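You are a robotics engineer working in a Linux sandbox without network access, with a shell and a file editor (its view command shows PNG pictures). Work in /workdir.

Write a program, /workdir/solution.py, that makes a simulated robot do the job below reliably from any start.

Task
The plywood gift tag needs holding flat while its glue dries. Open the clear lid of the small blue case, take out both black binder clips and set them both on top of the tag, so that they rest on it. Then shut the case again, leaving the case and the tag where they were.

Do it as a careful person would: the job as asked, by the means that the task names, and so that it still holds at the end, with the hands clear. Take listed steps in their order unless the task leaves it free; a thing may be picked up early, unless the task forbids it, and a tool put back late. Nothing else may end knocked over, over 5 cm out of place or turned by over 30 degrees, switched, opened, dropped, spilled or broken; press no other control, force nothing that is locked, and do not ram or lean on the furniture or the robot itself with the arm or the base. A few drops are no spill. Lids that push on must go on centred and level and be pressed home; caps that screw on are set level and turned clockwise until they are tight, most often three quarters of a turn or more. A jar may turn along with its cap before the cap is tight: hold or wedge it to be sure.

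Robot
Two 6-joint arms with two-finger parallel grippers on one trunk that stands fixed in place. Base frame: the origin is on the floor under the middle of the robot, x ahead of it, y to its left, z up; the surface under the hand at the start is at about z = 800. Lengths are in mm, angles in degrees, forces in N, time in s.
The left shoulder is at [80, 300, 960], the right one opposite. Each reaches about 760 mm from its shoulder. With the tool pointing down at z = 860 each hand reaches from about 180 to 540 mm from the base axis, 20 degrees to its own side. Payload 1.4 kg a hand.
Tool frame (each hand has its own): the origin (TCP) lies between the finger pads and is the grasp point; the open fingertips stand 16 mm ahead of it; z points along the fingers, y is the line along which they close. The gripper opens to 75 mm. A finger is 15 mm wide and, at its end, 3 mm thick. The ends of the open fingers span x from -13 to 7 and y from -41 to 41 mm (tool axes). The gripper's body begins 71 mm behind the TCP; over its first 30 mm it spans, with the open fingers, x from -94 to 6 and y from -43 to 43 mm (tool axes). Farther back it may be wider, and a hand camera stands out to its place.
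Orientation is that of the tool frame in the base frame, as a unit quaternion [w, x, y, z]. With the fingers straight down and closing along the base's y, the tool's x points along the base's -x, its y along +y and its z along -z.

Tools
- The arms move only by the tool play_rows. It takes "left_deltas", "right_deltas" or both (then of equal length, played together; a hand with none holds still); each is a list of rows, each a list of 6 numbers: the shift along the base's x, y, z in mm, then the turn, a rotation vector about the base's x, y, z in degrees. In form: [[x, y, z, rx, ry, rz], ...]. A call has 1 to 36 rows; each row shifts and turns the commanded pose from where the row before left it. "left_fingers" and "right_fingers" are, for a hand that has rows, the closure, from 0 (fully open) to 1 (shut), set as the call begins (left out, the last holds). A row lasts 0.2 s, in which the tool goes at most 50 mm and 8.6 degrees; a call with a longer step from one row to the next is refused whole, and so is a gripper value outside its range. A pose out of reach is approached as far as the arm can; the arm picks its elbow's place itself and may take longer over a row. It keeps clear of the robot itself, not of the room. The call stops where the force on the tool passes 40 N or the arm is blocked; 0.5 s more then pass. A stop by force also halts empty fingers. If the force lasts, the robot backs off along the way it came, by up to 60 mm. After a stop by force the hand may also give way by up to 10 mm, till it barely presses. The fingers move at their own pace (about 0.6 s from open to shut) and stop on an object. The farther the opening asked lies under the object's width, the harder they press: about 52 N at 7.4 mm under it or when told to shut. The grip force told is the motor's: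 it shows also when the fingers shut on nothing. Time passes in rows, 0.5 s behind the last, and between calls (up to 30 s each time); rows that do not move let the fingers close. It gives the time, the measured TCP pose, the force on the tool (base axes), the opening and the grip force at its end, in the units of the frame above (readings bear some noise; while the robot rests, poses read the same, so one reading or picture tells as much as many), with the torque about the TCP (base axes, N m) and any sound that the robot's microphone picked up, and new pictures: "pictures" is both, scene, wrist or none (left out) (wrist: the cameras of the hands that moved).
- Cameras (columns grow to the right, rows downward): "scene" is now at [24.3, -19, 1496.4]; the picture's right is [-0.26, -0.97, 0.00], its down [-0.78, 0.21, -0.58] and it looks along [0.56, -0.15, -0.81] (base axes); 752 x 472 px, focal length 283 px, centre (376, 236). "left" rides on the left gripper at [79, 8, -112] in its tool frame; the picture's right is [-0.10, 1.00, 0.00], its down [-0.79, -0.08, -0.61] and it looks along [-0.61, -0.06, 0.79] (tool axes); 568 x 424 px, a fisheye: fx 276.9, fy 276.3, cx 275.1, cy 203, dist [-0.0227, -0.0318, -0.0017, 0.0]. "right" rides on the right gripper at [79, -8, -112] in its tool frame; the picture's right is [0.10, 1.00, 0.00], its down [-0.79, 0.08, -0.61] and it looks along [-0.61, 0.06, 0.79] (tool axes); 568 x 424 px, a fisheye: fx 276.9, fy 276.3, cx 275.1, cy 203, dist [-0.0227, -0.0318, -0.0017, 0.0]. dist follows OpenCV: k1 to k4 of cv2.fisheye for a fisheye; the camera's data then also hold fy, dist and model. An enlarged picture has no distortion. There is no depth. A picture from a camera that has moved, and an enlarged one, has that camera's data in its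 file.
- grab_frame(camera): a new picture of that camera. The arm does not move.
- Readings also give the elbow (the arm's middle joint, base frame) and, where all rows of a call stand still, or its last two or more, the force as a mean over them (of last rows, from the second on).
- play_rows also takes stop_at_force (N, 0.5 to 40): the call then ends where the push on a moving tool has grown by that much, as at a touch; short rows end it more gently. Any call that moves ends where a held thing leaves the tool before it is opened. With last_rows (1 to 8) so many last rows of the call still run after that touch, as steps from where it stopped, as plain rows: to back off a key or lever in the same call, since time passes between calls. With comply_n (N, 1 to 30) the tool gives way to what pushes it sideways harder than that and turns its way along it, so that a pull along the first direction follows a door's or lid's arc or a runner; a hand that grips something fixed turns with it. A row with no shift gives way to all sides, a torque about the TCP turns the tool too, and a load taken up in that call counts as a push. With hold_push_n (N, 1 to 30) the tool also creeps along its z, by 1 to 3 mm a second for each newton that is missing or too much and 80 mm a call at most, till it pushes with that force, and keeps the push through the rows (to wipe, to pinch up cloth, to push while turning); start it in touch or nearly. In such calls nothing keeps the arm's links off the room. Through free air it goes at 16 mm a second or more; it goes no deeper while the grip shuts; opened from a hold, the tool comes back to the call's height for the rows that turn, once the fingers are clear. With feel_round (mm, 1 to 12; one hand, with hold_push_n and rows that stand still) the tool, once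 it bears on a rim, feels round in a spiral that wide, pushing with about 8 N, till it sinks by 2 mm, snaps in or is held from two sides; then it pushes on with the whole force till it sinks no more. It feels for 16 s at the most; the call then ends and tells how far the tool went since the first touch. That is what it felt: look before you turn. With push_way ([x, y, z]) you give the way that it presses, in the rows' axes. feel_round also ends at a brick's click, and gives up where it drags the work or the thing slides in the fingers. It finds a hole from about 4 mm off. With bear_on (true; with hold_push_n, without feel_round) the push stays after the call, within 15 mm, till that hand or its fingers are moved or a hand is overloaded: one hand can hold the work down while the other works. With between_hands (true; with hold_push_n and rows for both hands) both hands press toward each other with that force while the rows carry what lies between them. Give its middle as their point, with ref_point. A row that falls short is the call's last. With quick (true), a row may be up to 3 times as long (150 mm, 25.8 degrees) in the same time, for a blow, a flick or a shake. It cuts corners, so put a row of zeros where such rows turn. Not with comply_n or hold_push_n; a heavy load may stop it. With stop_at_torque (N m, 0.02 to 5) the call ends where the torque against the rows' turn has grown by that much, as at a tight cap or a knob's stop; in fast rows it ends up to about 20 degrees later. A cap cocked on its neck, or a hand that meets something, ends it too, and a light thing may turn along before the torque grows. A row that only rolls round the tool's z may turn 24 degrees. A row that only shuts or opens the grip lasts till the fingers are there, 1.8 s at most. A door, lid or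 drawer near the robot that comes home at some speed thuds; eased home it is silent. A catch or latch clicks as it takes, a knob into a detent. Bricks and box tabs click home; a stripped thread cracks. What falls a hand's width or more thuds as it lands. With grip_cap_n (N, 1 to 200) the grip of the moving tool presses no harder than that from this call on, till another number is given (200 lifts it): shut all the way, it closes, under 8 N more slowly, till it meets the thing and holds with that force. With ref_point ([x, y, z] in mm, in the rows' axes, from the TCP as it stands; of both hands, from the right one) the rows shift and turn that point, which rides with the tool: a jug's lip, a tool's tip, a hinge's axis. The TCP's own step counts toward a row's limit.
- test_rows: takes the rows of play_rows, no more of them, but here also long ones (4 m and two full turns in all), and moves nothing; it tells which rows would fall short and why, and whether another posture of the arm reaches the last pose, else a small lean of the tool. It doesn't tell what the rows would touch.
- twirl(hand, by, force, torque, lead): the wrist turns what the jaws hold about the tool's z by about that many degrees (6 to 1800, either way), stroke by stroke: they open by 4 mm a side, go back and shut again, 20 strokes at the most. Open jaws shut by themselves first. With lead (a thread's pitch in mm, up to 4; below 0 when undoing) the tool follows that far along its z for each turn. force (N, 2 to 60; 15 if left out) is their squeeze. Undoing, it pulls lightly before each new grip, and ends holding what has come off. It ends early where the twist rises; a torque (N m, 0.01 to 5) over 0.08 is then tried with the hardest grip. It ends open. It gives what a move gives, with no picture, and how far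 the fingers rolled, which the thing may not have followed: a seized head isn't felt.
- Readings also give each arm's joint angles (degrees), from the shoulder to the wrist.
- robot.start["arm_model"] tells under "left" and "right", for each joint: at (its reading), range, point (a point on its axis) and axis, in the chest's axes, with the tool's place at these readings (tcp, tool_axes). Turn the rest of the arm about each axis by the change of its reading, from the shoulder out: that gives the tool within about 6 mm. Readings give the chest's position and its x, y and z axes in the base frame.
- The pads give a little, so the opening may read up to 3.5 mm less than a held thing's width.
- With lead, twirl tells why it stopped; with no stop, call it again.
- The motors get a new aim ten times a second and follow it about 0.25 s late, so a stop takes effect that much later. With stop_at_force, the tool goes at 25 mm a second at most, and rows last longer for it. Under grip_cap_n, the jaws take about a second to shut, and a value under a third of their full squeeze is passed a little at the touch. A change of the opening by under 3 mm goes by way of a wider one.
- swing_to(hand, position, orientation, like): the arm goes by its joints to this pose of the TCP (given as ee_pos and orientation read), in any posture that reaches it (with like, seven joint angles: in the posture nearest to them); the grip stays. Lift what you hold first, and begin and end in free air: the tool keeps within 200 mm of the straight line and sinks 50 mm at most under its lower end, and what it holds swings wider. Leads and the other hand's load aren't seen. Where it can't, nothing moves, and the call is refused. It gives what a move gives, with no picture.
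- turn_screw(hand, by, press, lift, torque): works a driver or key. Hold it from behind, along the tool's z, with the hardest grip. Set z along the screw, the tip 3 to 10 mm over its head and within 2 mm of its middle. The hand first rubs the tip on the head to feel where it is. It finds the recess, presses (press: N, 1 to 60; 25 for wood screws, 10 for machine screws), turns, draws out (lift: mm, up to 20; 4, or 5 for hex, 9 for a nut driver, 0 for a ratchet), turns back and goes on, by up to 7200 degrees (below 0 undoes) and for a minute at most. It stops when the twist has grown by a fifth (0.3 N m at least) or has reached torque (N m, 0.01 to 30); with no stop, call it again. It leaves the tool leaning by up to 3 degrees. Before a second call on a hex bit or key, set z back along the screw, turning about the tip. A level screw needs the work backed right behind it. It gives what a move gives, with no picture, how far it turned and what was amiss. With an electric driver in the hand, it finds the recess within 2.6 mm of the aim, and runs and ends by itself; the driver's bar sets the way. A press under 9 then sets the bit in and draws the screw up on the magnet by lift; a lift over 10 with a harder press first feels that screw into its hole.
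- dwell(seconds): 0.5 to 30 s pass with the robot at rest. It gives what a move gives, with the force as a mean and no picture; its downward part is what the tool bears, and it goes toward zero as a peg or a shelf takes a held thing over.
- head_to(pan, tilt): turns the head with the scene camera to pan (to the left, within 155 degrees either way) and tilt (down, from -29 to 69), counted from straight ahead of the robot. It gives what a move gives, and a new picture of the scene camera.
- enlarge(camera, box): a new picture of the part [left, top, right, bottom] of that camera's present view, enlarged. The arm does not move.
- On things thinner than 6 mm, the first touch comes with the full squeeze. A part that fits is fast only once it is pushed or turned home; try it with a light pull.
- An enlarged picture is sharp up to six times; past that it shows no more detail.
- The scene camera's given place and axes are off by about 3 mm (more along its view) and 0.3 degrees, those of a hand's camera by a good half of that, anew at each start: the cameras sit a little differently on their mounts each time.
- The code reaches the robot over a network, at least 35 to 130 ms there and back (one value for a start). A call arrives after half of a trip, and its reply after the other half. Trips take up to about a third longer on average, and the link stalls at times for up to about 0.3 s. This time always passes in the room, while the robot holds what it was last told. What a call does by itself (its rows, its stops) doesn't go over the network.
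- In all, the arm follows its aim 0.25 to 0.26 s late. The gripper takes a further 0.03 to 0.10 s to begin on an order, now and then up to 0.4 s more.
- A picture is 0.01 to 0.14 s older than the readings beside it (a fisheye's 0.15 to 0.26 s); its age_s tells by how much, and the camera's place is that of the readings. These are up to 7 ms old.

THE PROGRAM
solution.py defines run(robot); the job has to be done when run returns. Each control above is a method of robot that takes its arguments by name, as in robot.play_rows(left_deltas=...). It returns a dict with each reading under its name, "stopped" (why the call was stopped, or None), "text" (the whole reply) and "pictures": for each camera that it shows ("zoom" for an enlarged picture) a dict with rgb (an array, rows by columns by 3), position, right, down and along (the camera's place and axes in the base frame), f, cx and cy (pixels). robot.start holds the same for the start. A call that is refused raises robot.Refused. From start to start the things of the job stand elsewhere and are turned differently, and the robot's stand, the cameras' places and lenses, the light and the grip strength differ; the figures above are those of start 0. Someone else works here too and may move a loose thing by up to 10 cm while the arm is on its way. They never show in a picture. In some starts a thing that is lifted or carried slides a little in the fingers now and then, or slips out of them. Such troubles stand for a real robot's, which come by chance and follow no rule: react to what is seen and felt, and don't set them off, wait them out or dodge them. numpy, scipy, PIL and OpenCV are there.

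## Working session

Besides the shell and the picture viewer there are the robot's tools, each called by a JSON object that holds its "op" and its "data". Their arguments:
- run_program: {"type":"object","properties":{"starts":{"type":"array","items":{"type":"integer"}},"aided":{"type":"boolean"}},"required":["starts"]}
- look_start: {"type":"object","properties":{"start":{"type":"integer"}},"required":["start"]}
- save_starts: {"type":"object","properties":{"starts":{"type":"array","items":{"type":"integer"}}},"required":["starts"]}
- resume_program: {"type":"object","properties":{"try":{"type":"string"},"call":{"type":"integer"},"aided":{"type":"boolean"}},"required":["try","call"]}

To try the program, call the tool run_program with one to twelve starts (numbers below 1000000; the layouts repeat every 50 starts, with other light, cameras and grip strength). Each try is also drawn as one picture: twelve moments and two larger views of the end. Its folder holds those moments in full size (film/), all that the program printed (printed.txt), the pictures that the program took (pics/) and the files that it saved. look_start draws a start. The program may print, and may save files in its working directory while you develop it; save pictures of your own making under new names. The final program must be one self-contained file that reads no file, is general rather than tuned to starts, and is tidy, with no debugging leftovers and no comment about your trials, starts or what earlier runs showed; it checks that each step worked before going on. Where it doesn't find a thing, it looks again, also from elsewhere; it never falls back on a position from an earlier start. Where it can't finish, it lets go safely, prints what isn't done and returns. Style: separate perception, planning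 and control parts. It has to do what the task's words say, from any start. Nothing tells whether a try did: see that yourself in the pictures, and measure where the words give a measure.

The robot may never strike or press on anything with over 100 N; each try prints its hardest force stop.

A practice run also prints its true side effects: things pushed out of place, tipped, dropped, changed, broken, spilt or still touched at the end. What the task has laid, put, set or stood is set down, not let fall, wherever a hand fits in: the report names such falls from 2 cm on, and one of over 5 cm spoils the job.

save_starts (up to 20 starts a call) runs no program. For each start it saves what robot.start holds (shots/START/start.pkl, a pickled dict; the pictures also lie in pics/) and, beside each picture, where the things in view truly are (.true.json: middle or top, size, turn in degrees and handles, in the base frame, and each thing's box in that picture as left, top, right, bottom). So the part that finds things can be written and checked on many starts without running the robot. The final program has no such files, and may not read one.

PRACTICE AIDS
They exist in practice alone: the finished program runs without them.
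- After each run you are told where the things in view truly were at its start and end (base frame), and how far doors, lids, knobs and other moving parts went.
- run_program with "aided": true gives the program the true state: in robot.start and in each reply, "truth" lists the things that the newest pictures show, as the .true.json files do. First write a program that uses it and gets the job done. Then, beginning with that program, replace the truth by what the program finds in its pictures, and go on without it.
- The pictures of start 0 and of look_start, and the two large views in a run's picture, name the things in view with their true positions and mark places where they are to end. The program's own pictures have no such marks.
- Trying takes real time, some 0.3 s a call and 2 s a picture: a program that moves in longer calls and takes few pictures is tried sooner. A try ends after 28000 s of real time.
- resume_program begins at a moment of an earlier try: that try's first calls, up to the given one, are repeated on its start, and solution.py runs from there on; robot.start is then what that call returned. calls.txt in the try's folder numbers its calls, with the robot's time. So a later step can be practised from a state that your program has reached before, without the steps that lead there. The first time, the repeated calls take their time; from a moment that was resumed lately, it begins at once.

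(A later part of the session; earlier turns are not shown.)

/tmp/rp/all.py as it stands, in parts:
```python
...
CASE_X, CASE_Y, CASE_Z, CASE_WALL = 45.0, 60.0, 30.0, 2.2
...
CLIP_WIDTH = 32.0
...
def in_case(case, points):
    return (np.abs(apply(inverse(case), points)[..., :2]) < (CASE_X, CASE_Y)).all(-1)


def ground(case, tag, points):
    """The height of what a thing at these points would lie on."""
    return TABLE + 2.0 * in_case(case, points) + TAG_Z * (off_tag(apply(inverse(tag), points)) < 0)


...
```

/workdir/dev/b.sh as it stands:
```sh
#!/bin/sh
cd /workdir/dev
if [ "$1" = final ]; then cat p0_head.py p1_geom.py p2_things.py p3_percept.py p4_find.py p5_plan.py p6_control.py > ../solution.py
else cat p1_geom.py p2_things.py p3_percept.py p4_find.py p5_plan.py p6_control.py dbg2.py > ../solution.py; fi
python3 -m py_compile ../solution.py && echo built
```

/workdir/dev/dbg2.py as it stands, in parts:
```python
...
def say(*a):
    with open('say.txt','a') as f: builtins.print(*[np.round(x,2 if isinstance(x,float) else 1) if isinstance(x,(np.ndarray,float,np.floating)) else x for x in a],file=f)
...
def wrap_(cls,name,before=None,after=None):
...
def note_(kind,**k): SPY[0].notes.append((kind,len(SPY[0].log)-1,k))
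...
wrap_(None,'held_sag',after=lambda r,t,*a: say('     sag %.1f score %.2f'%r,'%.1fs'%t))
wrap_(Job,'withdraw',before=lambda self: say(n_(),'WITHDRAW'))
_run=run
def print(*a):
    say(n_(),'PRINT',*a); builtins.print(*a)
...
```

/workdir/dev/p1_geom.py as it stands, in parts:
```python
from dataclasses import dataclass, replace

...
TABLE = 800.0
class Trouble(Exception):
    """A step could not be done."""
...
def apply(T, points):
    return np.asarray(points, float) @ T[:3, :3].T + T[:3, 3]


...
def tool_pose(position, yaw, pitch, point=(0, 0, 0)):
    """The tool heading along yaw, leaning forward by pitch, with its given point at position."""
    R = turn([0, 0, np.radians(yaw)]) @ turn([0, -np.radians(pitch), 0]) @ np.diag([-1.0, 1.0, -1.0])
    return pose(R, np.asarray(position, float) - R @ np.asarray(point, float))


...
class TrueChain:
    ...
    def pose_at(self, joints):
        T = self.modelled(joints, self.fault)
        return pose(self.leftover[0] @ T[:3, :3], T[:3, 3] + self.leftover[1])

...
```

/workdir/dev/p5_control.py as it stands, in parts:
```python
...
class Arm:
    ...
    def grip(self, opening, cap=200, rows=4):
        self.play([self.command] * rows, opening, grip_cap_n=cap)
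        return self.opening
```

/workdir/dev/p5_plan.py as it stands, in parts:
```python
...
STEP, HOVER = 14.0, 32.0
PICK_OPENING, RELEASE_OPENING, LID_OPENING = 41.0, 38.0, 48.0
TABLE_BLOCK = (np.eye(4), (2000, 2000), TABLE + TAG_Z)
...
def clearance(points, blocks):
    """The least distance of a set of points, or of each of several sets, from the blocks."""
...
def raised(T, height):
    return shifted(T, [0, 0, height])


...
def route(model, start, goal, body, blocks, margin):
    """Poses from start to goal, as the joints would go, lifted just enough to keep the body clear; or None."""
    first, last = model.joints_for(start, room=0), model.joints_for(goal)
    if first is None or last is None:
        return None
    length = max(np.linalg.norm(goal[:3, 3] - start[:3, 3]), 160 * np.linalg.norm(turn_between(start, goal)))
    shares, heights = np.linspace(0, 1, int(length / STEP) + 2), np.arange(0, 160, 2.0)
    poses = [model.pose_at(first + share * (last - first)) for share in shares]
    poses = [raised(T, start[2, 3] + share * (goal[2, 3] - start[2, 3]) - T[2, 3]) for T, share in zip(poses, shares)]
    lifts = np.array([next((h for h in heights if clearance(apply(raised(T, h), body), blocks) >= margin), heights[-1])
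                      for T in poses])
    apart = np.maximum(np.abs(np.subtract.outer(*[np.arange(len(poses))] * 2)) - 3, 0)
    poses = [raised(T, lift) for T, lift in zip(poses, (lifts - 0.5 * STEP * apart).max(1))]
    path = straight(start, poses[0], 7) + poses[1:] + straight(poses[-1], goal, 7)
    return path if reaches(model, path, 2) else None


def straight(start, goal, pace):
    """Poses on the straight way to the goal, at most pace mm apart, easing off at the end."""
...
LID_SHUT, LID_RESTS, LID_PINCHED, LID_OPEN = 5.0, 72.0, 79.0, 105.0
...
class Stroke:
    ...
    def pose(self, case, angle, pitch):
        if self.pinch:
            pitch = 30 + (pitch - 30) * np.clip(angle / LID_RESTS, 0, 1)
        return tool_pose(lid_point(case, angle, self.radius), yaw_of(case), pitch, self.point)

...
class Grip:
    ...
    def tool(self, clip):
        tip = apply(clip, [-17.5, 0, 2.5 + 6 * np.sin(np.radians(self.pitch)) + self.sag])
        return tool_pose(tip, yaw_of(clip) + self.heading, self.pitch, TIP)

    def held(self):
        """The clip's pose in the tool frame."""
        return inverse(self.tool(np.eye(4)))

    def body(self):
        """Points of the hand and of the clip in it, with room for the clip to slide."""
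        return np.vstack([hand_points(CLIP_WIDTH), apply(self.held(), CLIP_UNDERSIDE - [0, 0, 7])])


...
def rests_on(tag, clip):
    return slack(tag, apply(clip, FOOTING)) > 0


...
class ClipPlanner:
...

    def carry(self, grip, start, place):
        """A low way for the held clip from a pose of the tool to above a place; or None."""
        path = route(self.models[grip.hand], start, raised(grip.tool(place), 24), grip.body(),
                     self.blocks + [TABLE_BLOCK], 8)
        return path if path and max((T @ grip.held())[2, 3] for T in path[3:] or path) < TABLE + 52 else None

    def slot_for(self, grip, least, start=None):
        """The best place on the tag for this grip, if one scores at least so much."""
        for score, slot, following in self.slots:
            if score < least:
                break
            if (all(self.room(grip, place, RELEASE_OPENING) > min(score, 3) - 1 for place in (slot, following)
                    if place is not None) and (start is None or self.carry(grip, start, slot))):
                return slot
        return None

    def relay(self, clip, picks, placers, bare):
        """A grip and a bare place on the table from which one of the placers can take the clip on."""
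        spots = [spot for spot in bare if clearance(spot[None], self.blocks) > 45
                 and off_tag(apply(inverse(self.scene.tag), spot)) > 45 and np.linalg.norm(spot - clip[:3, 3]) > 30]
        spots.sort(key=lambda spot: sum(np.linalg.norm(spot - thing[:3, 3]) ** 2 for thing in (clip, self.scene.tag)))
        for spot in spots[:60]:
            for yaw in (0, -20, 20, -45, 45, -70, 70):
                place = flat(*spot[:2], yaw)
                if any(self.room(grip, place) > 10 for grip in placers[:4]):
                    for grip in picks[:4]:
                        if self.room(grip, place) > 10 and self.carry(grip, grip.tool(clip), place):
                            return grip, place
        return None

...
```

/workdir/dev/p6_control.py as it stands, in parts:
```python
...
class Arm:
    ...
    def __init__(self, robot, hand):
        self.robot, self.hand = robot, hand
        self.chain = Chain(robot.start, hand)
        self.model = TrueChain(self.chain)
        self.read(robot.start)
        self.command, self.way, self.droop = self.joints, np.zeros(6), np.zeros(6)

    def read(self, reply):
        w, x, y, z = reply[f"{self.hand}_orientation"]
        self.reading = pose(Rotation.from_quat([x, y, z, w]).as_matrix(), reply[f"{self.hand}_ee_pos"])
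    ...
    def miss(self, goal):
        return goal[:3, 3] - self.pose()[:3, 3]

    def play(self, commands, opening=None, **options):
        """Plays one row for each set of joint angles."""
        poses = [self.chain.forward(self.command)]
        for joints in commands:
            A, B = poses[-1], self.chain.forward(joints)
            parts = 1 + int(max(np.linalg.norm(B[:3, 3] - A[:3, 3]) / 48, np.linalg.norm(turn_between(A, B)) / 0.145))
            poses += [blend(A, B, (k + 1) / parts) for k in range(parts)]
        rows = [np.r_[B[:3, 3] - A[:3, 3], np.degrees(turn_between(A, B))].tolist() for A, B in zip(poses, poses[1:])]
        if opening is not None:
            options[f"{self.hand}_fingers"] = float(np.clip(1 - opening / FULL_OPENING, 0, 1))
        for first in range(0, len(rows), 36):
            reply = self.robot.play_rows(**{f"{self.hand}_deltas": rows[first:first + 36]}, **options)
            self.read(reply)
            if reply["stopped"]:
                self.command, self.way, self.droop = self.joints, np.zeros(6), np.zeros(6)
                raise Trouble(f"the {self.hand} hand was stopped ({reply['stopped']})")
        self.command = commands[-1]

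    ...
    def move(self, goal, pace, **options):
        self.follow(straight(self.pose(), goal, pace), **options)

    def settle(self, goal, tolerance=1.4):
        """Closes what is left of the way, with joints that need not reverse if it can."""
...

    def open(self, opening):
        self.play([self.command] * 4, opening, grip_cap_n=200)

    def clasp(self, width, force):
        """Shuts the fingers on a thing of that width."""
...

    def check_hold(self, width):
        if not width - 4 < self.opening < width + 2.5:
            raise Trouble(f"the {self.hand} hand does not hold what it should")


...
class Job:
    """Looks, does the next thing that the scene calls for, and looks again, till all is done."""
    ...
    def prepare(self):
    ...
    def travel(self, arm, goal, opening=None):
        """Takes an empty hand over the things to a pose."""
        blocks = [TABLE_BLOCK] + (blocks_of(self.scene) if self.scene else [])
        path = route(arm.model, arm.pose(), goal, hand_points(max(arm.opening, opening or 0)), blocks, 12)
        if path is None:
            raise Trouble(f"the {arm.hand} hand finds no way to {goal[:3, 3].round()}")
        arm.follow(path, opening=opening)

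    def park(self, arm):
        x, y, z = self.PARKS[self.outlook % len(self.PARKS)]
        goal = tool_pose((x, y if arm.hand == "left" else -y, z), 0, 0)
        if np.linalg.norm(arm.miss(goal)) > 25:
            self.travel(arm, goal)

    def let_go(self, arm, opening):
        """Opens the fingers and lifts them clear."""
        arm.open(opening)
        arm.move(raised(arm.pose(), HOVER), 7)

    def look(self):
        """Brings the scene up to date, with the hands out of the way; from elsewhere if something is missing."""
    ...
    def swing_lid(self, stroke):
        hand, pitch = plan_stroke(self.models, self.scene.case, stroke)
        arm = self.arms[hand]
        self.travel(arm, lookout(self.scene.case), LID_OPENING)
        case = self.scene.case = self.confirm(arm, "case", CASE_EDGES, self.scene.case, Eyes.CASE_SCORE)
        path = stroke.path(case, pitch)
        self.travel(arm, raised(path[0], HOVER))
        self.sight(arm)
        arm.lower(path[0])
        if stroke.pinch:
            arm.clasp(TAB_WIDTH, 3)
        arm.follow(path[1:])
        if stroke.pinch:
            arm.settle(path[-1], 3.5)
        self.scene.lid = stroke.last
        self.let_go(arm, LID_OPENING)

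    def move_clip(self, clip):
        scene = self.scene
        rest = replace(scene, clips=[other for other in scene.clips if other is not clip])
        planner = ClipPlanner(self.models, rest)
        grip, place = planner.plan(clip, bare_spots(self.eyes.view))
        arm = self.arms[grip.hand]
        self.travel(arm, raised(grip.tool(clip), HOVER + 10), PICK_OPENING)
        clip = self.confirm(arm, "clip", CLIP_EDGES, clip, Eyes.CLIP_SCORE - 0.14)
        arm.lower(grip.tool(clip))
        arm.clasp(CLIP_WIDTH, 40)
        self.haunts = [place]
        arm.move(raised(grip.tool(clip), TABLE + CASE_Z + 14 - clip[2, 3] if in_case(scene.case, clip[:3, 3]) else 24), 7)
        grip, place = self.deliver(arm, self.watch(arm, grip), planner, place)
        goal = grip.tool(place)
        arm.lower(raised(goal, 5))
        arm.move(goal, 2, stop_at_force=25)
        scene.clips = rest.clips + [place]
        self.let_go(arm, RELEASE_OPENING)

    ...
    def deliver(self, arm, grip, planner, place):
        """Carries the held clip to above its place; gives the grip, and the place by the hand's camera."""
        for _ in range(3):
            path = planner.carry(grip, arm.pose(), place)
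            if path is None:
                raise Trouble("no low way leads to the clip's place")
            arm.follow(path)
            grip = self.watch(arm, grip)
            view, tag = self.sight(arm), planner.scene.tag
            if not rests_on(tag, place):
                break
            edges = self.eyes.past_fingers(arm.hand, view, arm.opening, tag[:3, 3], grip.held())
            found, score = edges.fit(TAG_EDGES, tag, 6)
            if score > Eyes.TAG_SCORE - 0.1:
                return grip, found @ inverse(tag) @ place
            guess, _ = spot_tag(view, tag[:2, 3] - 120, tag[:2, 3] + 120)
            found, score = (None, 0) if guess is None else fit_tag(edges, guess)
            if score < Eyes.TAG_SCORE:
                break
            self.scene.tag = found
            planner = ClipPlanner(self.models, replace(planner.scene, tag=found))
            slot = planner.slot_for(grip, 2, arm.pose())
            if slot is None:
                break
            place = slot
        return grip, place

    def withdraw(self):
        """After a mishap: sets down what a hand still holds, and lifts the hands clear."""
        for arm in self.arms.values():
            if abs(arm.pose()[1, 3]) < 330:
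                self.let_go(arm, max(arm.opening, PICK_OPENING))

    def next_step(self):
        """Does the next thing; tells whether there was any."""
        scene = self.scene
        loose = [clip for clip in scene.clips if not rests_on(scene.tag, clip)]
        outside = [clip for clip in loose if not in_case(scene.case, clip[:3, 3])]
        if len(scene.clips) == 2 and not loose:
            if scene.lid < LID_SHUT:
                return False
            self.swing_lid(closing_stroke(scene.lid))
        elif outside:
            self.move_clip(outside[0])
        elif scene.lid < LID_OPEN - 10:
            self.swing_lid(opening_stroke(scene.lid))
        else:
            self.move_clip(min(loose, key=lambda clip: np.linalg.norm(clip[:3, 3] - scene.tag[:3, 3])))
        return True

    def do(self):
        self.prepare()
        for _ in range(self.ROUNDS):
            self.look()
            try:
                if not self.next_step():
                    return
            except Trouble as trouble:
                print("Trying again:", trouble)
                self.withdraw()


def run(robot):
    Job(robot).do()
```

View /workdir/m.png

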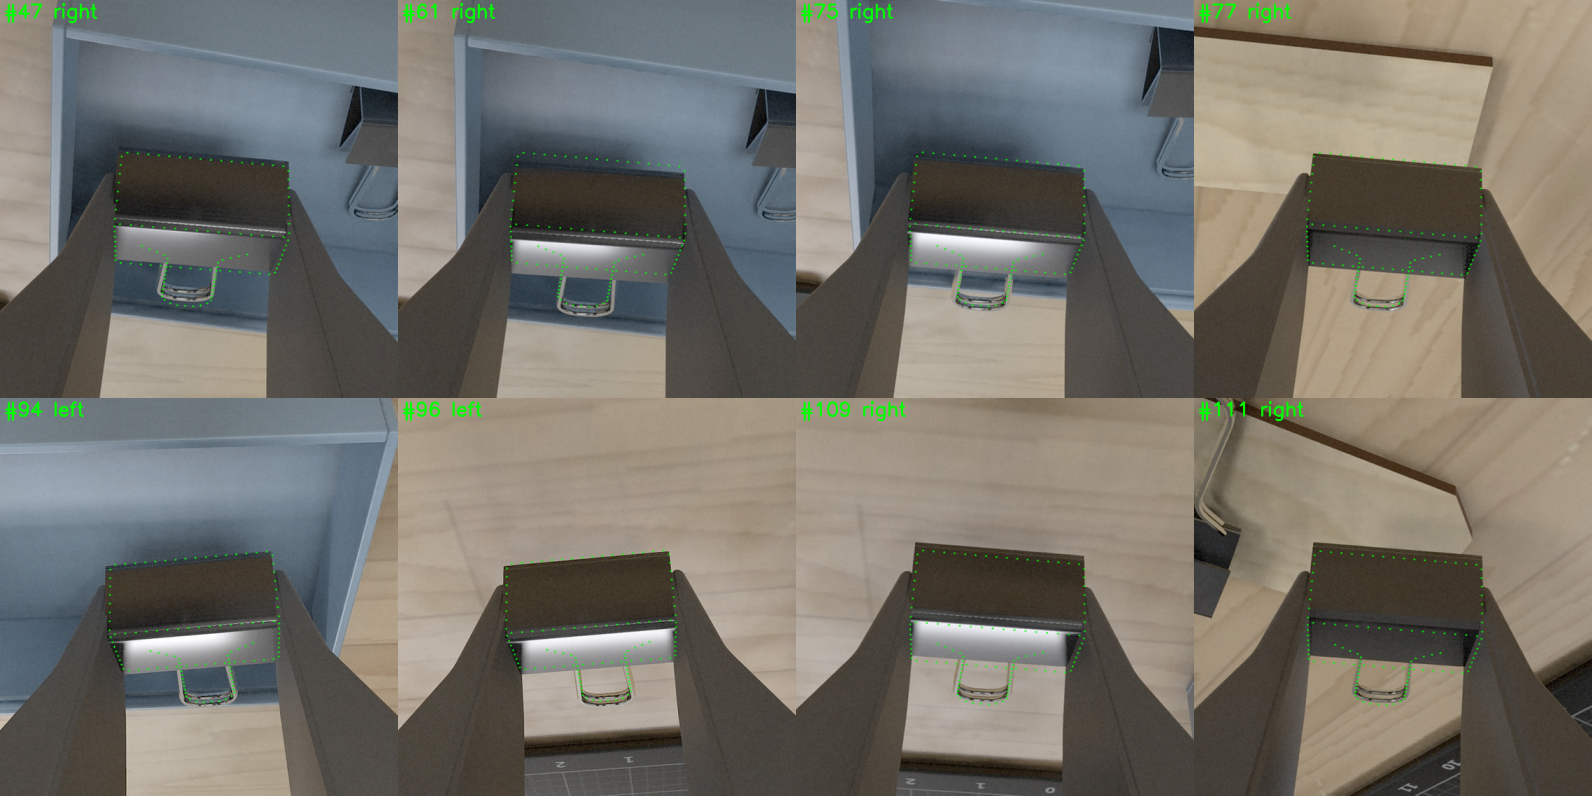

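```bash
cd /workdir; cat > dev/sub.py <<'EOF'
def sub(f,a,b):
    s=open('/workdir/dev/'+f).read(); assert s.count(a)==1,(f,a,s.count(a)); open('/workdir/dev/'+f,'w').write(s.replace(a,b))
def between(f,a,b,new):
    s=open('/workdir/dev/'+f).read(); assert s.count(a)==1,(f,a,s.count(a)); i=s.index(a); j=s.index(b,i+len(a)) if b else len(s)
    open('/workdir/dev/'+f,'w').write(s[:i]+new+s[j:])
EOF
python3 - <<'EOF'
exec(open('/workdir/dev/sub.py').read())
sub('p1_geom.py','from dataclasses','from bisect import bisect_left\nfrom dataclasses')
between('p5_plan.py','''    shares, heights = np.linspace''','''    path = straight(start''','''    shares = np.linspace(0, 1, int(length / STEP) + 2)
    poses = [model.pose_at(first + share * (last - first)) for share in shares]
    heights = min(start[2, 3], goal[2, 3]) + np.arange(200)

    def floor(T):
        def clear(z):
            return clearance(apply(raised(T, z - T[2, 3]), body), blocks) >= margin
        return heights[bisect_left(heights[:-1], True, key=clear)]

    apart = np.maximum(np.abs(np.subtract.outer(*[np.arange(len(poses))] * 2)) - 3, 0)
    levels = np.maximum((np.array([floor(T) for T in poses]) - 0.5 * STEP * apart).max(1),
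                        start[2, 3] + shares * (goal[2, 3] - start[2, 3]))
    poses = [raised(T, z - T[2, 3]) for T, z in zip(poses, levels)]
''')
between('p5_plan.py','''    def carry(self''','''    def slot_for''','''    def carry(self, grip, start, place):
        """A way for the held clip from a pose of the tool to above a place; or None."""
        return route(self.models[grip.hand], start, raised(grip.tool(place), 24), grip.body(),
                     self.blocks + [TABLE_BLOCK], 8)

    def carries_low(self, grip, start, place):
        path = self.carry(grip, start, place)
        return path is not None and max((T @ grip.held())[2, 3] for T in path[len(path) // 8:]) < TABLE + 50

''')
sub('p5_plan.py','(start is None or self.carry(grip, start, slot))','(start is None or self.carries_low(grip, start, slot))')
sub('p5_plan.py','and self.carry(grip, grip.tool(clip), place)','and self.carries_low(grip, grip.tool(clip), place)')
sub('p6_control.py','''        if stroke.pinch:
            arm.settle(path[-1], 3.5)''','''        if stroke.pinch and stroke.last > LID_SHUT:
            arm.settle(path[-1], 3.5)''')
sub('p6_control.py','''        self.haunts = [place]
        arm.move(raised(grip.tool(clip), TABLE + CASE_Z + 14 - clip[2, 3] if in_case(scene.case, clip[:3, 3]) else 24), 7)
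''','''        arm.grip, self.haunts = grip, [place]
        lifted = raised(grip.tool(clip), CASE_Z + 13 if in_case(scene.case, clip[:3, 3]) else 24)
        arm.move(lifted, 7)
''')
sub('p6_control.py','''        self.command, self.way, self.droop = self.joints, np.zeros(6), np.zeros(6)

    def read''','''        self.command, self.way, self.droop = self.joints, np.zeros(6), np.zeros(6)
        self.grip = None

    def read''')
sub('p6_control.py','''    def open(self, opening):
        self.play([self.command] * 4, opening, grip_cap_n=200)
''','''    def open(self, opening):
        self.grip = None
        self.play([self.command] * 4, opening, grip_cap_n=200)
''')
sub('p6_control.py','''    def check_hold(self, width):
        if not width - 4 < self.opening < width + 2.5:
''','''    def holds(self, width):
        return width - 4 < self.opening < width + 2.5

    def check_hold(self, width):
        if not self.holds(width):
''')
sub('p6_control.py','no low way leads','no way leads')
between('p6_control.py','''    def withdraw(self''','''    def next_step''','''    def withdraw(self):
        """After a mishap: sets down what a hand still holds, and lifts the hands clear."""
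        for arm in self.arms.values():
            with suppress(Trouble):
                if arm.grip and arm.holds(CLIP_WIDTH):
                    clip = (arm.pose() @ arm.grip.held())[:3, 3]
                    height = clip[2] - ground(self.scene.case, self.scene.tag, clip)
                    arm.move(raised(arm.pose(), -height), 3, stop_at_force=8)
            with suppress(Trouble):
                if np.linalg.norm(arm.miss(self.parking(arm))) > 25:
                    self.let_go(arm, max(arm.opening, PICK_OPENING))

''')
between('p6_control.py','''    def park(self''','''    def let_go''','''    def parking(self, arm):
        x, y, z = self.PARKS[self.outlook % len(self.PARKS)]
        return tool_pose((x, y if arm.hand == "left" else -y, z), 0, 0)

    def park(self, arm):
        if np.linalg.norm(arm.miss(self.parking(arm))) > 25:
            self.travel(arm, self.parking(arm))

''')
between('p6_control.py','''    def do(self''',None,'''    def do(self):
        self.prepare()
        for _ in range(self.ROUNDS):
            try:
                self.look()
                if not self.next_step():
                    return
            except Trouble as trouble:
                print("Looking again, as", trouble)
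                self.withdraw()
        raise Trouble("too many steps went wrong")

    def left_undone(self):
        scene = self.scene
        placed = sum(rests_on(scene.tag, clip) for clip in scene.clips) if scene else 0
        lid = "open" if scene and scene.lid > LID_SHUT else "shut"
        return f"{2 - placed} of the two clips not on the tag, the case {lid}"


def run(robot):
    job = Job(robot)
    try:
        job.do()
        print("Done: both clips rest on the tag and the case is shut.")
    except (Trouble, Lost) as reason:
        job.withdraw()
        print(f"Not done, as {reason}. Last seen: {job.left_undone()}.")
''')
sub('p6_control.py','''            reply = self.robot.play_rows(**{f"{self.hand}_deltas": rows[first:first + 36]}, **options)
''','''            try:
                reply = self.robot.play_rows(**{f"{self.hand}_deltas": rows[first:first + 36]}, **options)
            except self.robot.Refused as refusal:
                raise Trouble(f"a move was refused ({refusal})") from refusal
''')
sub('p1_geom.py','from dataclasses','from contextlib import suppress\nfrom dataclasses')
sub('dbg2.py',"wrap_(Job,'withdraw'","""wrap_(Arm,'play',after=lambda r,t,self,c,*a,**k: note_('play',hand=self.hand,command=self.command,joints=self.joints,way=self.way,droop=self.droop,n=len(c),commands=np.array(c)))
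wrap_(Job,'withdraw'""")
EOF
cat > dev/sm.py <<'EOF'
# compact summary of runs
import sys,re,glob,numpy as np
for d in sorted(sum([glob.glob('/workdir/runs/%s*'%a) for a in sys.argv[1:]],[])):
    T=open(d+'/say.txt').read().split('\n'); out=[]
    def f(p): return [float(m.group(1)) for l in T for m in [re.search(p,l)] if m]
    for l in T:
        if m:=re.search(r"stroke \('(.)\w+', (\d+)\) (\d+) -> (\d+)",l): out.append('%s%s:%s>%s'%m.groups())
        elif m:=re.search(r"plan (\S+)s Grip\(hand='(.)\w+', pitch=(\d+), heading=(\d+).*room (\S+) to .*? (\S+?) ?\] slack (\S+)",l): t,h,p,hd,ro,y,s=m.groups(); out.append('[%s%s/%s r%s y%s %s]'%(h.upper(),p,hd,ro,y.split('.')[0],'s'+s if float(s)>-20 else 'relay'))
        elif 'PRINT' in l or 'STOP' in l or 'sound' in l or 'heard' in l or 'Error' in l: out.append('<'+l.strip().replace('PRINT ','')[:110]+'>')
        elif 'survey' in l and 'survey 0' not in l: out.append('SURVEY')
        elif m:=re.search(r'sag (\S+) score (\S+)',l):
            if float(m.group(1))>2.5 or float(m.group(2))<.35: out.append('sag%s(%s)'%m.groups())
    cl=[sorted(map(float,re.findall(r"', (0\.\d+)\)",T[i-1])))[::-1]+[0,0,0] for i,l in enumerate(T) if 'examine' in l and 'find_clips' in T[i-1]]
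    def mn(x): return '%.2f'%min(x) if len(x) else '-'
    print(d.split('/')[-1],' '.join(out))
    print('    min: loc',mn(f(r'locate n=(\d+)')),'case',mn(f(r'hand fit case.* (\S+)$')),'clip',mn(f(r'hand fit clip.* (\S+)$')),'tag',mn(f(r'hand fit tag.* (\S+)$')),'| scene tag',mn(f(r'fit_tag.* (\S+)$')),'clip2',mn([c[1] for c in cl]),'clip3max %.2f'%max([c[2] for c in cl]+[0]),'| settle max %.1f'%max([np.linalg.norm(np.array(m.group(1).split(),float)) for l in T for m in [re.search(r'settled miss \[(.*)\]',l)] if m]+[0]))
EOF
python3 dev/sm.py 015; dev/b.sh
```

```text
015_start0 l30:0>72 l45:62>105 [R20/0 r1.4 y101 s7.0] sag3.4(0.47) <#47 t89 Trying again: no low way leads to the clip's place> [R20/0 r0.8 y101 s7.0] <#61 t122 Trying again: no low way leads to the clip's place> [R20/0 r-0.6 y101 s7.0] [L20/0 r6.4 y0 relay] [R20/0 r28.9 y-59 s7.5] l20:122>72 l30:72>0
    min: loc 107.00 case 0.64 clip 0.45 tag 0.72 | scene tag 0.53 clip2 0.66 clip3max 0.25 | settle max 3.6
built
```

{"op": "run_program", "data": {"starts": [1,3,7,10], "aided": true}}

```text
start 1: the program ran to its end; ended at 352 s after 159 calls; force stops 0; side effects: none; picture: runs/016_start1/film.png
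truly, at the start (base frame, mm): clip case lid middle [534.0, 100.0, 831.0], turned to -0.0 degrees (shut 0.0, open 120.0); binder clip middle [535.0, 125.0, 811.0], turned -85.0 degrees; plywood gift tag middle [460.0, -156.0, 801.0], turned -79.0 degrees; binder clip middle [535.0, 75.0, 811.0], turned -85.0 degrees; clip case middle [535.0, 100.0, 815.0], turned -90.0 degrees; grey ink pad lid middle [679.0, -472.0, 820.0], turned 2.0 degrees; grey ink pad middle [679.0, -472.0, 814.0], turned 2.0 degrees; stamps drawer middle [598.0, 365.0, 618.0], slid to 0.0 (shut 0.0, open 340.0); embosser crank middle [757.0, 325.0, 870.0], turned to 0.0 degrees (shut 0.0, open 360.0); masking tape strip middle [792.0, -324.0, 813.0], turned -90.0 degrees; inks drawer middle [598.0, 365.0, 514.0], slid to 0.0 (shut 0.0, open 340.0); card panel middle [817.0, -216.0, 810.0], its own corners [[746.0, -163.0, 810.0], [748.0, -272.0, 810.0], [889.0, -269.0, 810.0], [887.0, -160.0, 810.0]], 100% lying open
truly, at the end (base frame, mm): clip case lid middle [577.0, 101.0, 831.0], turned to -0.0 degrees (shut 0.0, open 120.0); binder clip middle [473.0, -181.0, 811.0], turned -78.0 degrees; plywood gift tag middle [460.0, -156.0, 801.0], turned -79.0 degrees; binder clip middle [460.0, -136.0, 811.0], turned -79.0 degrees; grey ink pad lid middle [679.0, -472.0, 820.0], turned 2.0 degrees; grey ink pad middle [679.0, -472.0, 814.0], turned 2.0 degrees; clip case middle [578.0, 101.0, 815.0], turned -90.0 degrees; stamps drawer middle [598.0, 365.0, 618.0], slid to 0.0 (shut 0.0, open 340.0); embosser crank middle [757.0, 325.0, 870.0], turned to 0.0 degrees (shut 0.0, open 360.0); masking tape strip middle [792.0, -324.0, 813.0], turned -90.0 degrees; inks drawer middle [598.0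, 365.0, 514.0], slid to 0.0 (shut 0.0, open 340.0)
truly, parts that move: clip case lid turns from 0 (shut) to 120 (open) degrees: -0 at the start, -0 to 107.6 on the way, -0 at the end; stamps drawer slides from 0 (shut) to 340 (open) mm: 0 at the start, 0 to 0 on the way, 0 at the end; embosser crank turns from 0 (shut) to 360 (open) degrees: 0 at the start, 0 to 0 on the way, 0 at the end; inks drawer slides from 0 (shut) to 340 (open) mm: 0 at the start, 0 to 0 on the way, 0 at the end; embossing folder leaf turns from 0 (shut) to 112 (open) degrees: -0 at the start, -0 to -0 on the way, -0 at the end; embosser platform slides from 0 (shut) to 252 (open) mm: 0 at the start, 0 to 0 on the way, 0 at the end
Done: both clips rest on the tag and the case is shut.

start 3: the program ran to its end; ended at 470 s after 80 calls; force stops 0; side effects: none; picture: runs/016_start3/film.png
truly, at the start (base frame, mm): clip case lid middle [434.0, 100.0, 831.0], turned to -0.0 degrees (shut 0.0, open 120.0); binder clip middle [435.0, 125.0, 811.0], turned -85.0 degrees; plywood gift tag middle [479.0, -23.0, 801.0], turned 60.0 degrees; binder clip middle [435.0, 75.0, 811.0], turned -85.0 degrees; clip case middle [435.0, 100.0, 815.0], turned -90.0 degrees; grey ink pad lid middle [579.0, -472.0, 820.0], turned 2.0 degrees; grey ink pad middle [579.0, -472.0, 814.0], turned 2.0 degrees; embosser crank middle [657.0, 325.0, 870.0], turned to 0.0 degrees (shut 0.0, open 360.0); stamps drawer middle [498.0, 365.0, 618.0], slid to 0.0 (shut 0.0, open 340.0); masking tape strip middle [692.0, -324.0, 813.0], turned -90.0 degrees; card panel middle [717.0, -216.0, 810.0], its own corners [[646.0, -163.0, 810.0], [648.0, -272.0, 810.0], [789.0, -269.0, 810.0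], [787.0, -160.0, 810.0]], 100% lying open; scrap paper sheet middle [748.0, -238.0, 809.0], its own corners [[639.0, -156.0, 809.0], [640.0, -321.0, 809.0], [857.0, -320.0, 809.0], [856.0, -154.0, 809.0]], 100% lying open; stamping press middle [748.0, -240.0, 812.0], turned -90.0 degrees; background stamp middle [720.0, -463.0, 817.0], turned -89.0 degrees; glass craft mat middle [758.0, -294.0, 802.0], turned -90.0 degrees; stamping press lid middle [749.0, -446.0, 812.0], turned to 181.0 degrees (shut 0.0, open 181.0)
truly, at the end (base frame, mm): clip case lid middle [512.0, 104.0, 876.0], turned to 107.5 degrees (shut 0.0, open 120.0); binder clip middle [449.0, 128.0, 811.0], turned -85.0 degrees; plywood gift tag middle [479.0, -24.0, 801.0], turned 60.0 degrees; binder clip middle [470.0, -40.0, 811.0], turned -120.0 degrees; grey ink pad lid middle [579.0, -472.0, 820.0], turned 2.0 degrees; grey ink pad middle [579.0, -472.0, 814.0], turned 2.0 degrees; embosser crank middle [657.0, 325.0, 870.0], turned to 0.0 degrees (shut 0.0, open 360.0); clip case middle [451.0, 104.0, 815.0], turned -90.0 degrees; stamps drawer middle [498.0, 365.0, 618.0], slid to 0.0 (shut 0.0, open 340.0); masking tape strip middle [692.0, -324.0, 813.0], turned -90.0 degrees; background stamp middle [720.0, -463.0, 817.0], turned -89.0 degrees; card panel middle [717.0, -216.0, 810.0], its own corners [[646.0, -163.0, 810.0], [648.0, -272.0, 810.0], [789.0, -269.0, 810.0], [787.0, -160.0, 810.0]], 100% lying open; stamping press lid middle [749.0, -446.0, 812.0], turned to 181.0 degrees (shut 0.0, open 181.0); foam pad middle [749.0, -455.0, 807.0], its own corners [[636.0, -377.0, 807.0], [644.0, -543.0, 806.0], [862.0, -532.0, 807.0], [854.0, -367.0, 807.0]], 100% lying open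; inks drawer middle [498.0, 365.0, 514.0], slid to 0.0 (shut 0.0, open 340.0); glass craft mat middle [758.0, -294.0, 802.0], turned -90.0 degrees
truly, parts that move: clip case lid turns from 0 (shut) to 120 (open) degrees: -0 at the start, -0 to 107.5 on the way, 107.5 at the end; embosser crank turns from 0 (shut) to 360 (open) degrees: 0 at the start, 0 to 0 on the way, 0 at the end; stamps drawer slides from 0 (shut) to 340 (open) mm: 0 at the start, 0 to 0 on the way, 0 at the end; stamping press lid turns from 0 (shut) to 181 (open) degrees: 181 at the start, 181 to 181 on the way, 181 at the end; inks drawer slides from 0 (shut) to 340 (open) mm: 0 at the start, 0 to 0 on the way, 0 at the end; embossing folder leaf turns from 0 (shut) to 112 (open) degrees: -0 at the start, -0 to -0 on the way, -0 at the end; embosser platform slides from 0 (shut) to 252 (open) mm: 0 at the start, 0 to 0 on the way, 0 at the end
Looking again, as no hand can bring a clip to the tag
Looking again, as no hand can bring a clip to the tag
Looking again, as no hand can bring a clip to the tag
Looking again, as no hand can bring a clip to the tag
Looking again, as no hand can bring a clip to the tag
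Looking again, as no hand can bring a clip to the tag
Looking again, as no hand can bring a clip to the tag
Looking again, as no hand can bring a clip to the tag
Looking again, as no hand can bring a clip to the tag
Looking again, as no hand can bring a clip to the tag
Looking again, as no hand can bring a clip to the tag
Looking again, as no hand can bring a clip to the tag
Looking again, as no hand can bring a clip to the tag
Looking again, as no hand can bring a clip to the tag
Looking again, as no hand can bring a clip to the tag
Looking again, as no hand can bring a clip to the tag
Looking again, as no hand can bring a clip to the tag
Looking again, as no hand can bring a clip to the tag
Looking again, as no hand can bring a clip to the tag
Looking again, as no hand can bring a clip to the tag
Looking again, as no hand can bring a clip to the tag
Not done, as too many steps went wrong. Last seen: 1 of the two clips not on the tag, the case open.

start 7: the program ran to its end; ended at 425 s after 73 calls; force stops 0; side effects: none; picture: runs/016_start7/film.png
truly, at the start (base frame, mm): clip case lid middle [484.0, 50.0, 831.0], turned to -0.0 degrees (shut 0.0, open 120.0); binder clip middle [485.0, 75.0, 811.0], turned -85.0 degrees; plywood gift tag middle [511.0, -111.0, 801.0], turned -37.0 degrees; binder clip middle [485.0, 25.0, 811.0], turned -85.0 degrees; clip case middle [485.0, 50.0, 815.0], turned -90.0 degrees; stamps drawer middle [548.0, 315.0, 618.0], slid to 0.0 (shut 0.0, open 340.0); embosser crank middle [707.0, 275.0, 870.0], turned to 0.0 degrees (shut 0.0, open 360.0); grey ink pad lid middle [629.0, -522.0, 820.0], turned 2.0 degrees; grey ink pad middle [629.0, -522.0, 814.0], turned 2.0 degrees; masking tape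 strip middle [742.0, -374.0, 813.0], turned -90.0 degrees; card panel middle [767.0, -266.0, 810.0], its own corners [[696.0, -213.0, 810.0], [698.0, -322.0, 810.0], [839.0, -319.0, 810.0], [837.0, -210.0, 810.0]], 100% lying open; inks drawer middle [548.0, 315.0, 514.0], slid to 0.0 (shut 0.0, open 340.0); stamping press middle [798.0, -290.0, 812.0], turned -90.0 degrees; scrap paper sheet middle [798.0, -288.0, 809.0], its own corners [[689.0, -206.0, 809.0], [690.0, -371.0, 809.0], [907.0, -370.0, 809.0], [906.0, -204.0, 809.0]], 100% lying open; lilac ink pad middle [759.0, -104.0, 814.0], turned -105.0 degrees; glass craft mat middle [808.0, -344.0, 802.0], turned -90.0 degrees
truly, at the end (base frame, mm): clip case lid middle [550.0, 48.0, 877.0], turned to 106.3 degrees (shut 0.0, open 120.0); binder clip middle [489.0, 74.0, 811.0], turned -85.0 degrees; plywood gift tag middle [511.0, -111.0, 801.0], turned -37.0 degrees; binder clip middle [494.0, -98.0, 811.0], turned -36.0 degrees; grey ink pad lid middle [629.0, -522.0, 820.0], turned 2.0 degrees; grey ink pad middle [629.0, -522.0, 814.0], turned 2.0 degrees; stamps drawer middle [548.0, 315.0, 618.0], slid to 0.0 (shut 0.0, open 340.0); clip case middle [489.0, 49.0, 815.0], turned -91.0 degrees; embosser crank middle [707.0, 275.0, 870.0], turned to 0.0 degrees (shut 0.0, open 360.0); masking tape strip middle [742.0, -374.0, 813.0], turned -90.0 degrees; card panel middle [767.0, -266.0, 810.0], its own corners [[696.0, -213.0, 810.0], [698.0, -322.0, 810.0], [839.0, -319.0, 810.0], [837.0, -210.0, 810.0]], 100% lying open; inks drawer middle [548.0, 315.0, 514.0], slid to 0.0 (shut 0.0, open 340.0); background stamp middle [770.0, -513.0, 817.0], turned -89.0 degrees
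truly, parts that move: clip case lid turns from 0 (shut) to 120 (open) degrees: -0 at the start, -0 to 106.3 on the way, 106.3 at the end; stamps drawer slides from 0 (shut) to 340 (open) mm: 0 at the start, 0 to 0 on the way, 0 at the end; embosser crank turns from 0 (shut) to 360 (open) degrees: 0 at the start, 0 to 0 on the way, 0 at the end; inks drawer slides from 0 (shut) to 340 (open) mm: 0 at the start, 0 to 0 on the way, 0 at the end; embossing folder leaf turns from 0 (shut) to 112 (open) degrees: -0 at the start, -0 to -0 on the way, -0 at the end; embosser platform slides from 0 (shut) to 252 (open) mm: 0 at the start, 0 to 0 on the way, 0 at the end
Looking again, as no hand can bring a clip to the tag
Looking again, as no hand can bring a clip to the tag
Looking again, as no hand can bring a clip to the tag
Looking again, as no hand can bring a clip to the tag
Looking again, as no hand can bring a clip to the tag
Looking again, as no hand can bring a clip to the tag
Looking again, as no hand can bring a clip to the tag
Looking again, as no hand can bring a clip to the tag
Looking again, as no hand can bring a clip to the tag
Looking again, as no hand can bring a clip to the tag
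Looking again, as no hand can bring a clip to the tag
Looking again, as no hand can bring a clip to the tag
Looking again, as no hand can bring a clip to the tag
Looking again, as no hand can bring a clip to the tag
Looking again, as no hand can bring a clip to the tag
Looking again, as no hand can bring a clip to the tag
Looking again, as no hand can bring a clip to the tag
Looking again, as no hand can bring a clip to the tag
Looking again, as no hand can bring a clip to the tag
Looking again, as no hand can bring a clip to the tag
Looking again, as no hand can bring a clip to the tag
Not done, as too many steps went wrong. Last seen: 1 of the two clips not on the tag, the case open.

start 10: the program ran to its end; ended at 334 s after 148 calls; force stops 0; side effects: none; picture: runs/016_start10/film.png
truly, at the start (base frame, mm): clip case lid middle [534.0, 50.0, 831.0], turned to -0.0 degrees (shut 0.0, open 120.0); binder clip middle [535.0, 75.0, 811.0], turned -85.0 degrees; plywood gift tag middle [582.0, -125.0, 801.0], turned 55.0 degrees; binder clip middle [535.0, 25.0, 811.0], turned -85.0 degrees; clip case middle [535.0, 50.0, 815.0], turned -90.0 degrees; stamps drawer middle [598.0, 315.0, 618.0], slid to 0.0 (shut 0.0, open 340.0); embosser crank middle [757.0, 275.0, 870.0], turned to 0.0 degrees (shut 0.0, open 360.0); grey ink pad lid middle [679.0, -522.0, 820.0], turned 2.0 degrees; grey ink pad middle [679.0, -522.0, 814.0], turned 2.0 degrees; masking tape strip middle [792.0, -374.0, 813.0], turned -90.0 degrees; inks drawer middle [598.0, 315.0, 514.0], slid to 0.0 (shut 0.0, open 340.0); card panel middle [817.0, -266.0, 810.0], its own corners [[746.0, -213.0, 810.0], [748.0, -322.0, 810.0], [889.0, -319.0, 810.0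], [887.0, -210.0, 810.0]], 100% lying open
truly, at the end (base frame, mm): clip case lid middle [545.0, 50.0, 831.0], turned to -0.0 degrees (shut 0.0, open 120.0); binder clip middle [580.0, -143.0, 811.0], turned -65.0 degrees; plywood gift tag middle [582.0, -125.0, 801.0], turned 55.0 degrees; binder clip middle [603.0, -107.0, 811.0], turned -113.0 degrees; grey ink pad lid middle [679.0, -522.0, 820.0], turned 2.0 degrees; grey ink pad middle [679.0, -522.0, 814.0], turned 2.0 degrees; stamps drawer middle [598.0, 315.0, 618.0], slid to 0.0 (shut 0.0, open 340.0); clip case middle [546.0, 50.0, 815.0], turned -88.0 degrees; embosser crank middle [757.0, 275.0, 870.0], turned to 0.0 degrees (shut 0.0, open 360.0); masking tape strip middle [792.0, -374.0, 813.0], turned -90.0 degrees
truly, parts that move: clip case lid turns from 0 (shut) to 120 (open) degrees: -0 at the start, -0 to 107 on the way, -0 at the end; stamps drawer slides from 0 (shut) to 340 (open) mm: 0 at the start, 0 to 0 on the way, 0 at the end; embosser crank turns from 0 (shut) to 360 (open) degrees: 0 at the start, 0 to 0 on the way, 0 at the end; inks drawer slides from 0 (shut) to 340 (open) mm: 0 at the start, 0 to 0 on the way, 0 at the end; embossing folder leaf turns from 0 (shut) to 112 (open) degrees: -0 at the start, -0 to -0 on the way, -0 at the end; embosser platform slides from 0 (shut) to 252 (open) mm: 0 at the start, 0 to 0 on the way, 0 at the end
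Looking again, as the left hand cannot reach [544.  47. 964.]
Done: both clips rest on the tag and the case is shut.
```

```bash
cd /workdir; python3 dev/sm.py 016
```

```text
016_start1 l30:0>72 <#25 heard: thud> l35:0>72 l45:52>105 [L25/0 r1.7 y0 relay] sag6.5(0.43) sag6.7(0.43) [R20/0 r58.1 y11 s7.0] [L20/0 r4.7 y-20 relay] [R20/0 r37.2 y11 s7.0] l55:123>72 l35:67>0 <#159 t352 Done: both clips rest on the tag and the case is shut.>
    min: loc 0.00 case 0.60 clip 0.42 tag 0.58 | scene tag 0.64 clip2 0.46 clip3max 0.30 | settle max 2.8
016_start10 l30:0>72 <#24 t40 Looking again, as the left hand cannot reach [544.  47. 964.]> l45:52>105 [L25/0 r2.5 y-45 relay] [R30/0 r13.8 y-25 s7.4] [L30/0 r3.9 y0 relay] [R20/0 r35.2 y24 s8.1] l50:122>72 l35:69>0 <#144 heard: thud> <#148 t334 Done: both clips rest on the tag and the case is shut.>
    min: loc 49.00 case 0.65 clip 0.35 tag 0.73 | scene tag 0.59 clip2 0.63 clip3max 0.30 | settle max 3.4
016_start3 l30:0>72 l45:52>105 [L20/0 r2.5 y-30 s7.0] <#60 t118 Looking again, as no hand can bring a clip to the tag> <#61 t118 Looking again, as no hand can bring a clip to the tag> <#62 t118 Looking again, as no hand can bring a clip to the tag> <#63 t118 Looking again, as no hand can bring a clip to the tag> <#64 t118 Looking again, as no hand can bring a clip to the tag> <#65 t118 Looking again, as no hand can bring a clip to the tag> <#66 t118 Looking again, as no hand can bring a clip to the tag> <#67 t118 Looking again, as no hand can bring a clip to the tag> <#68 t118 Looking again, as no hand can bring a clip to the tag> <#69 t118 Looking again, as no hand can bring a clip to the tag> <#70 t118 Looking again, as no hand can bring a clip to the tag> <#71 t118 Looking again, as no hand can bring a clip to the tag> <#72 t118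 Looking again, as no hand can bring a clip to the tag> <#73 t118 Looking again, as no hand can bring a clip to the tag> <#74 t118 Looking again, as no hand can bring a clip to the tag> <#75 t118 Looking again, as no hand can bring a clip to the tag> <#76 t118 Looking again, as no hand can bring a clip to the tag> <#77 t118 Looking again, as no hand can bring a clip to the tag> <#78 t118 Looking again, as no hand can bring a clip to the tag> <#79 t118 Looking again, as no hand can bring a clip to the tag> <#80 t118 Looking again, as no hand can bring a clip to the tag> <#80 t118 Not done, as too many steps went wrong. Last seen: 1 of the two clips not on the tag, the case open.>
    min: loc 100.00 case 0.64 clip 0.53 tag 0.84 | scene tag 0.74 clip2 0.59 clip3max 0.39 | settle max 2.8
016_start7 l30:0>72 l45:55>105 [R20/0 r3.1 y53 s7.0] <#53 t111 Looking again, as no hand can bring a clip to the tag> <#54 t111 Looking again, as no hand can bring a clip to the tag> <#55 t111 Looking again, as no hand can bring a clip to the tag> <#56 t111 Looking again, as no hand can bring a clip to the tag> <#57 t111 Looking again, as no hand can bring a clip to the tag> <#58 t111 Looking again, as no hand can bring a clip to the tag> <#59 t111 Looking again, as no hand can bring a clip to the tag> <#60 t111 Looking again, as no hand can bring a clip to the tag> <#61 t111 Looking again, as no hand can bring a clip to the tag> <#62 t111 Looking again, as no hand can bring a clip to the tag> <#63 t111 Looking again, as no hand can bring a clip to the tag> <#64 t111 Looking again, as no hand can bring a clip to the tag> <#65 t111 Looking again, as no hand can bring a clip to the tag> <#66 t111 Looking again, as no hand can bring a clip to the tag> <#67 t111 Looking again, as no hand can bring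 a clip to the tag> <#68 t111 Looking again, as no hand can bring a clip to the tag> <#69 t111 Looking again, as no hand can bring a clip to the tag> <#70 t111 Looking again, as no hand can bring a clip to the tag> <#71 t111 Looking again, as no hand can bring a clip to the tag> <#72 t111 Looking again, as no hand can bring a clip to the tag> <#73 t111 Looking again, as no hand can bring a clip to the tag> <#73 t111 Not done, as too many steps went wrong. Last seen: 1 of the two clips not on the tag, the case open.>
    min: loc 100.00 case 0.63 clip 0.54 tag 0.89 | scene tag 0.63 clip2 0.67 clip3max 0.30 | settle max 2.8
```

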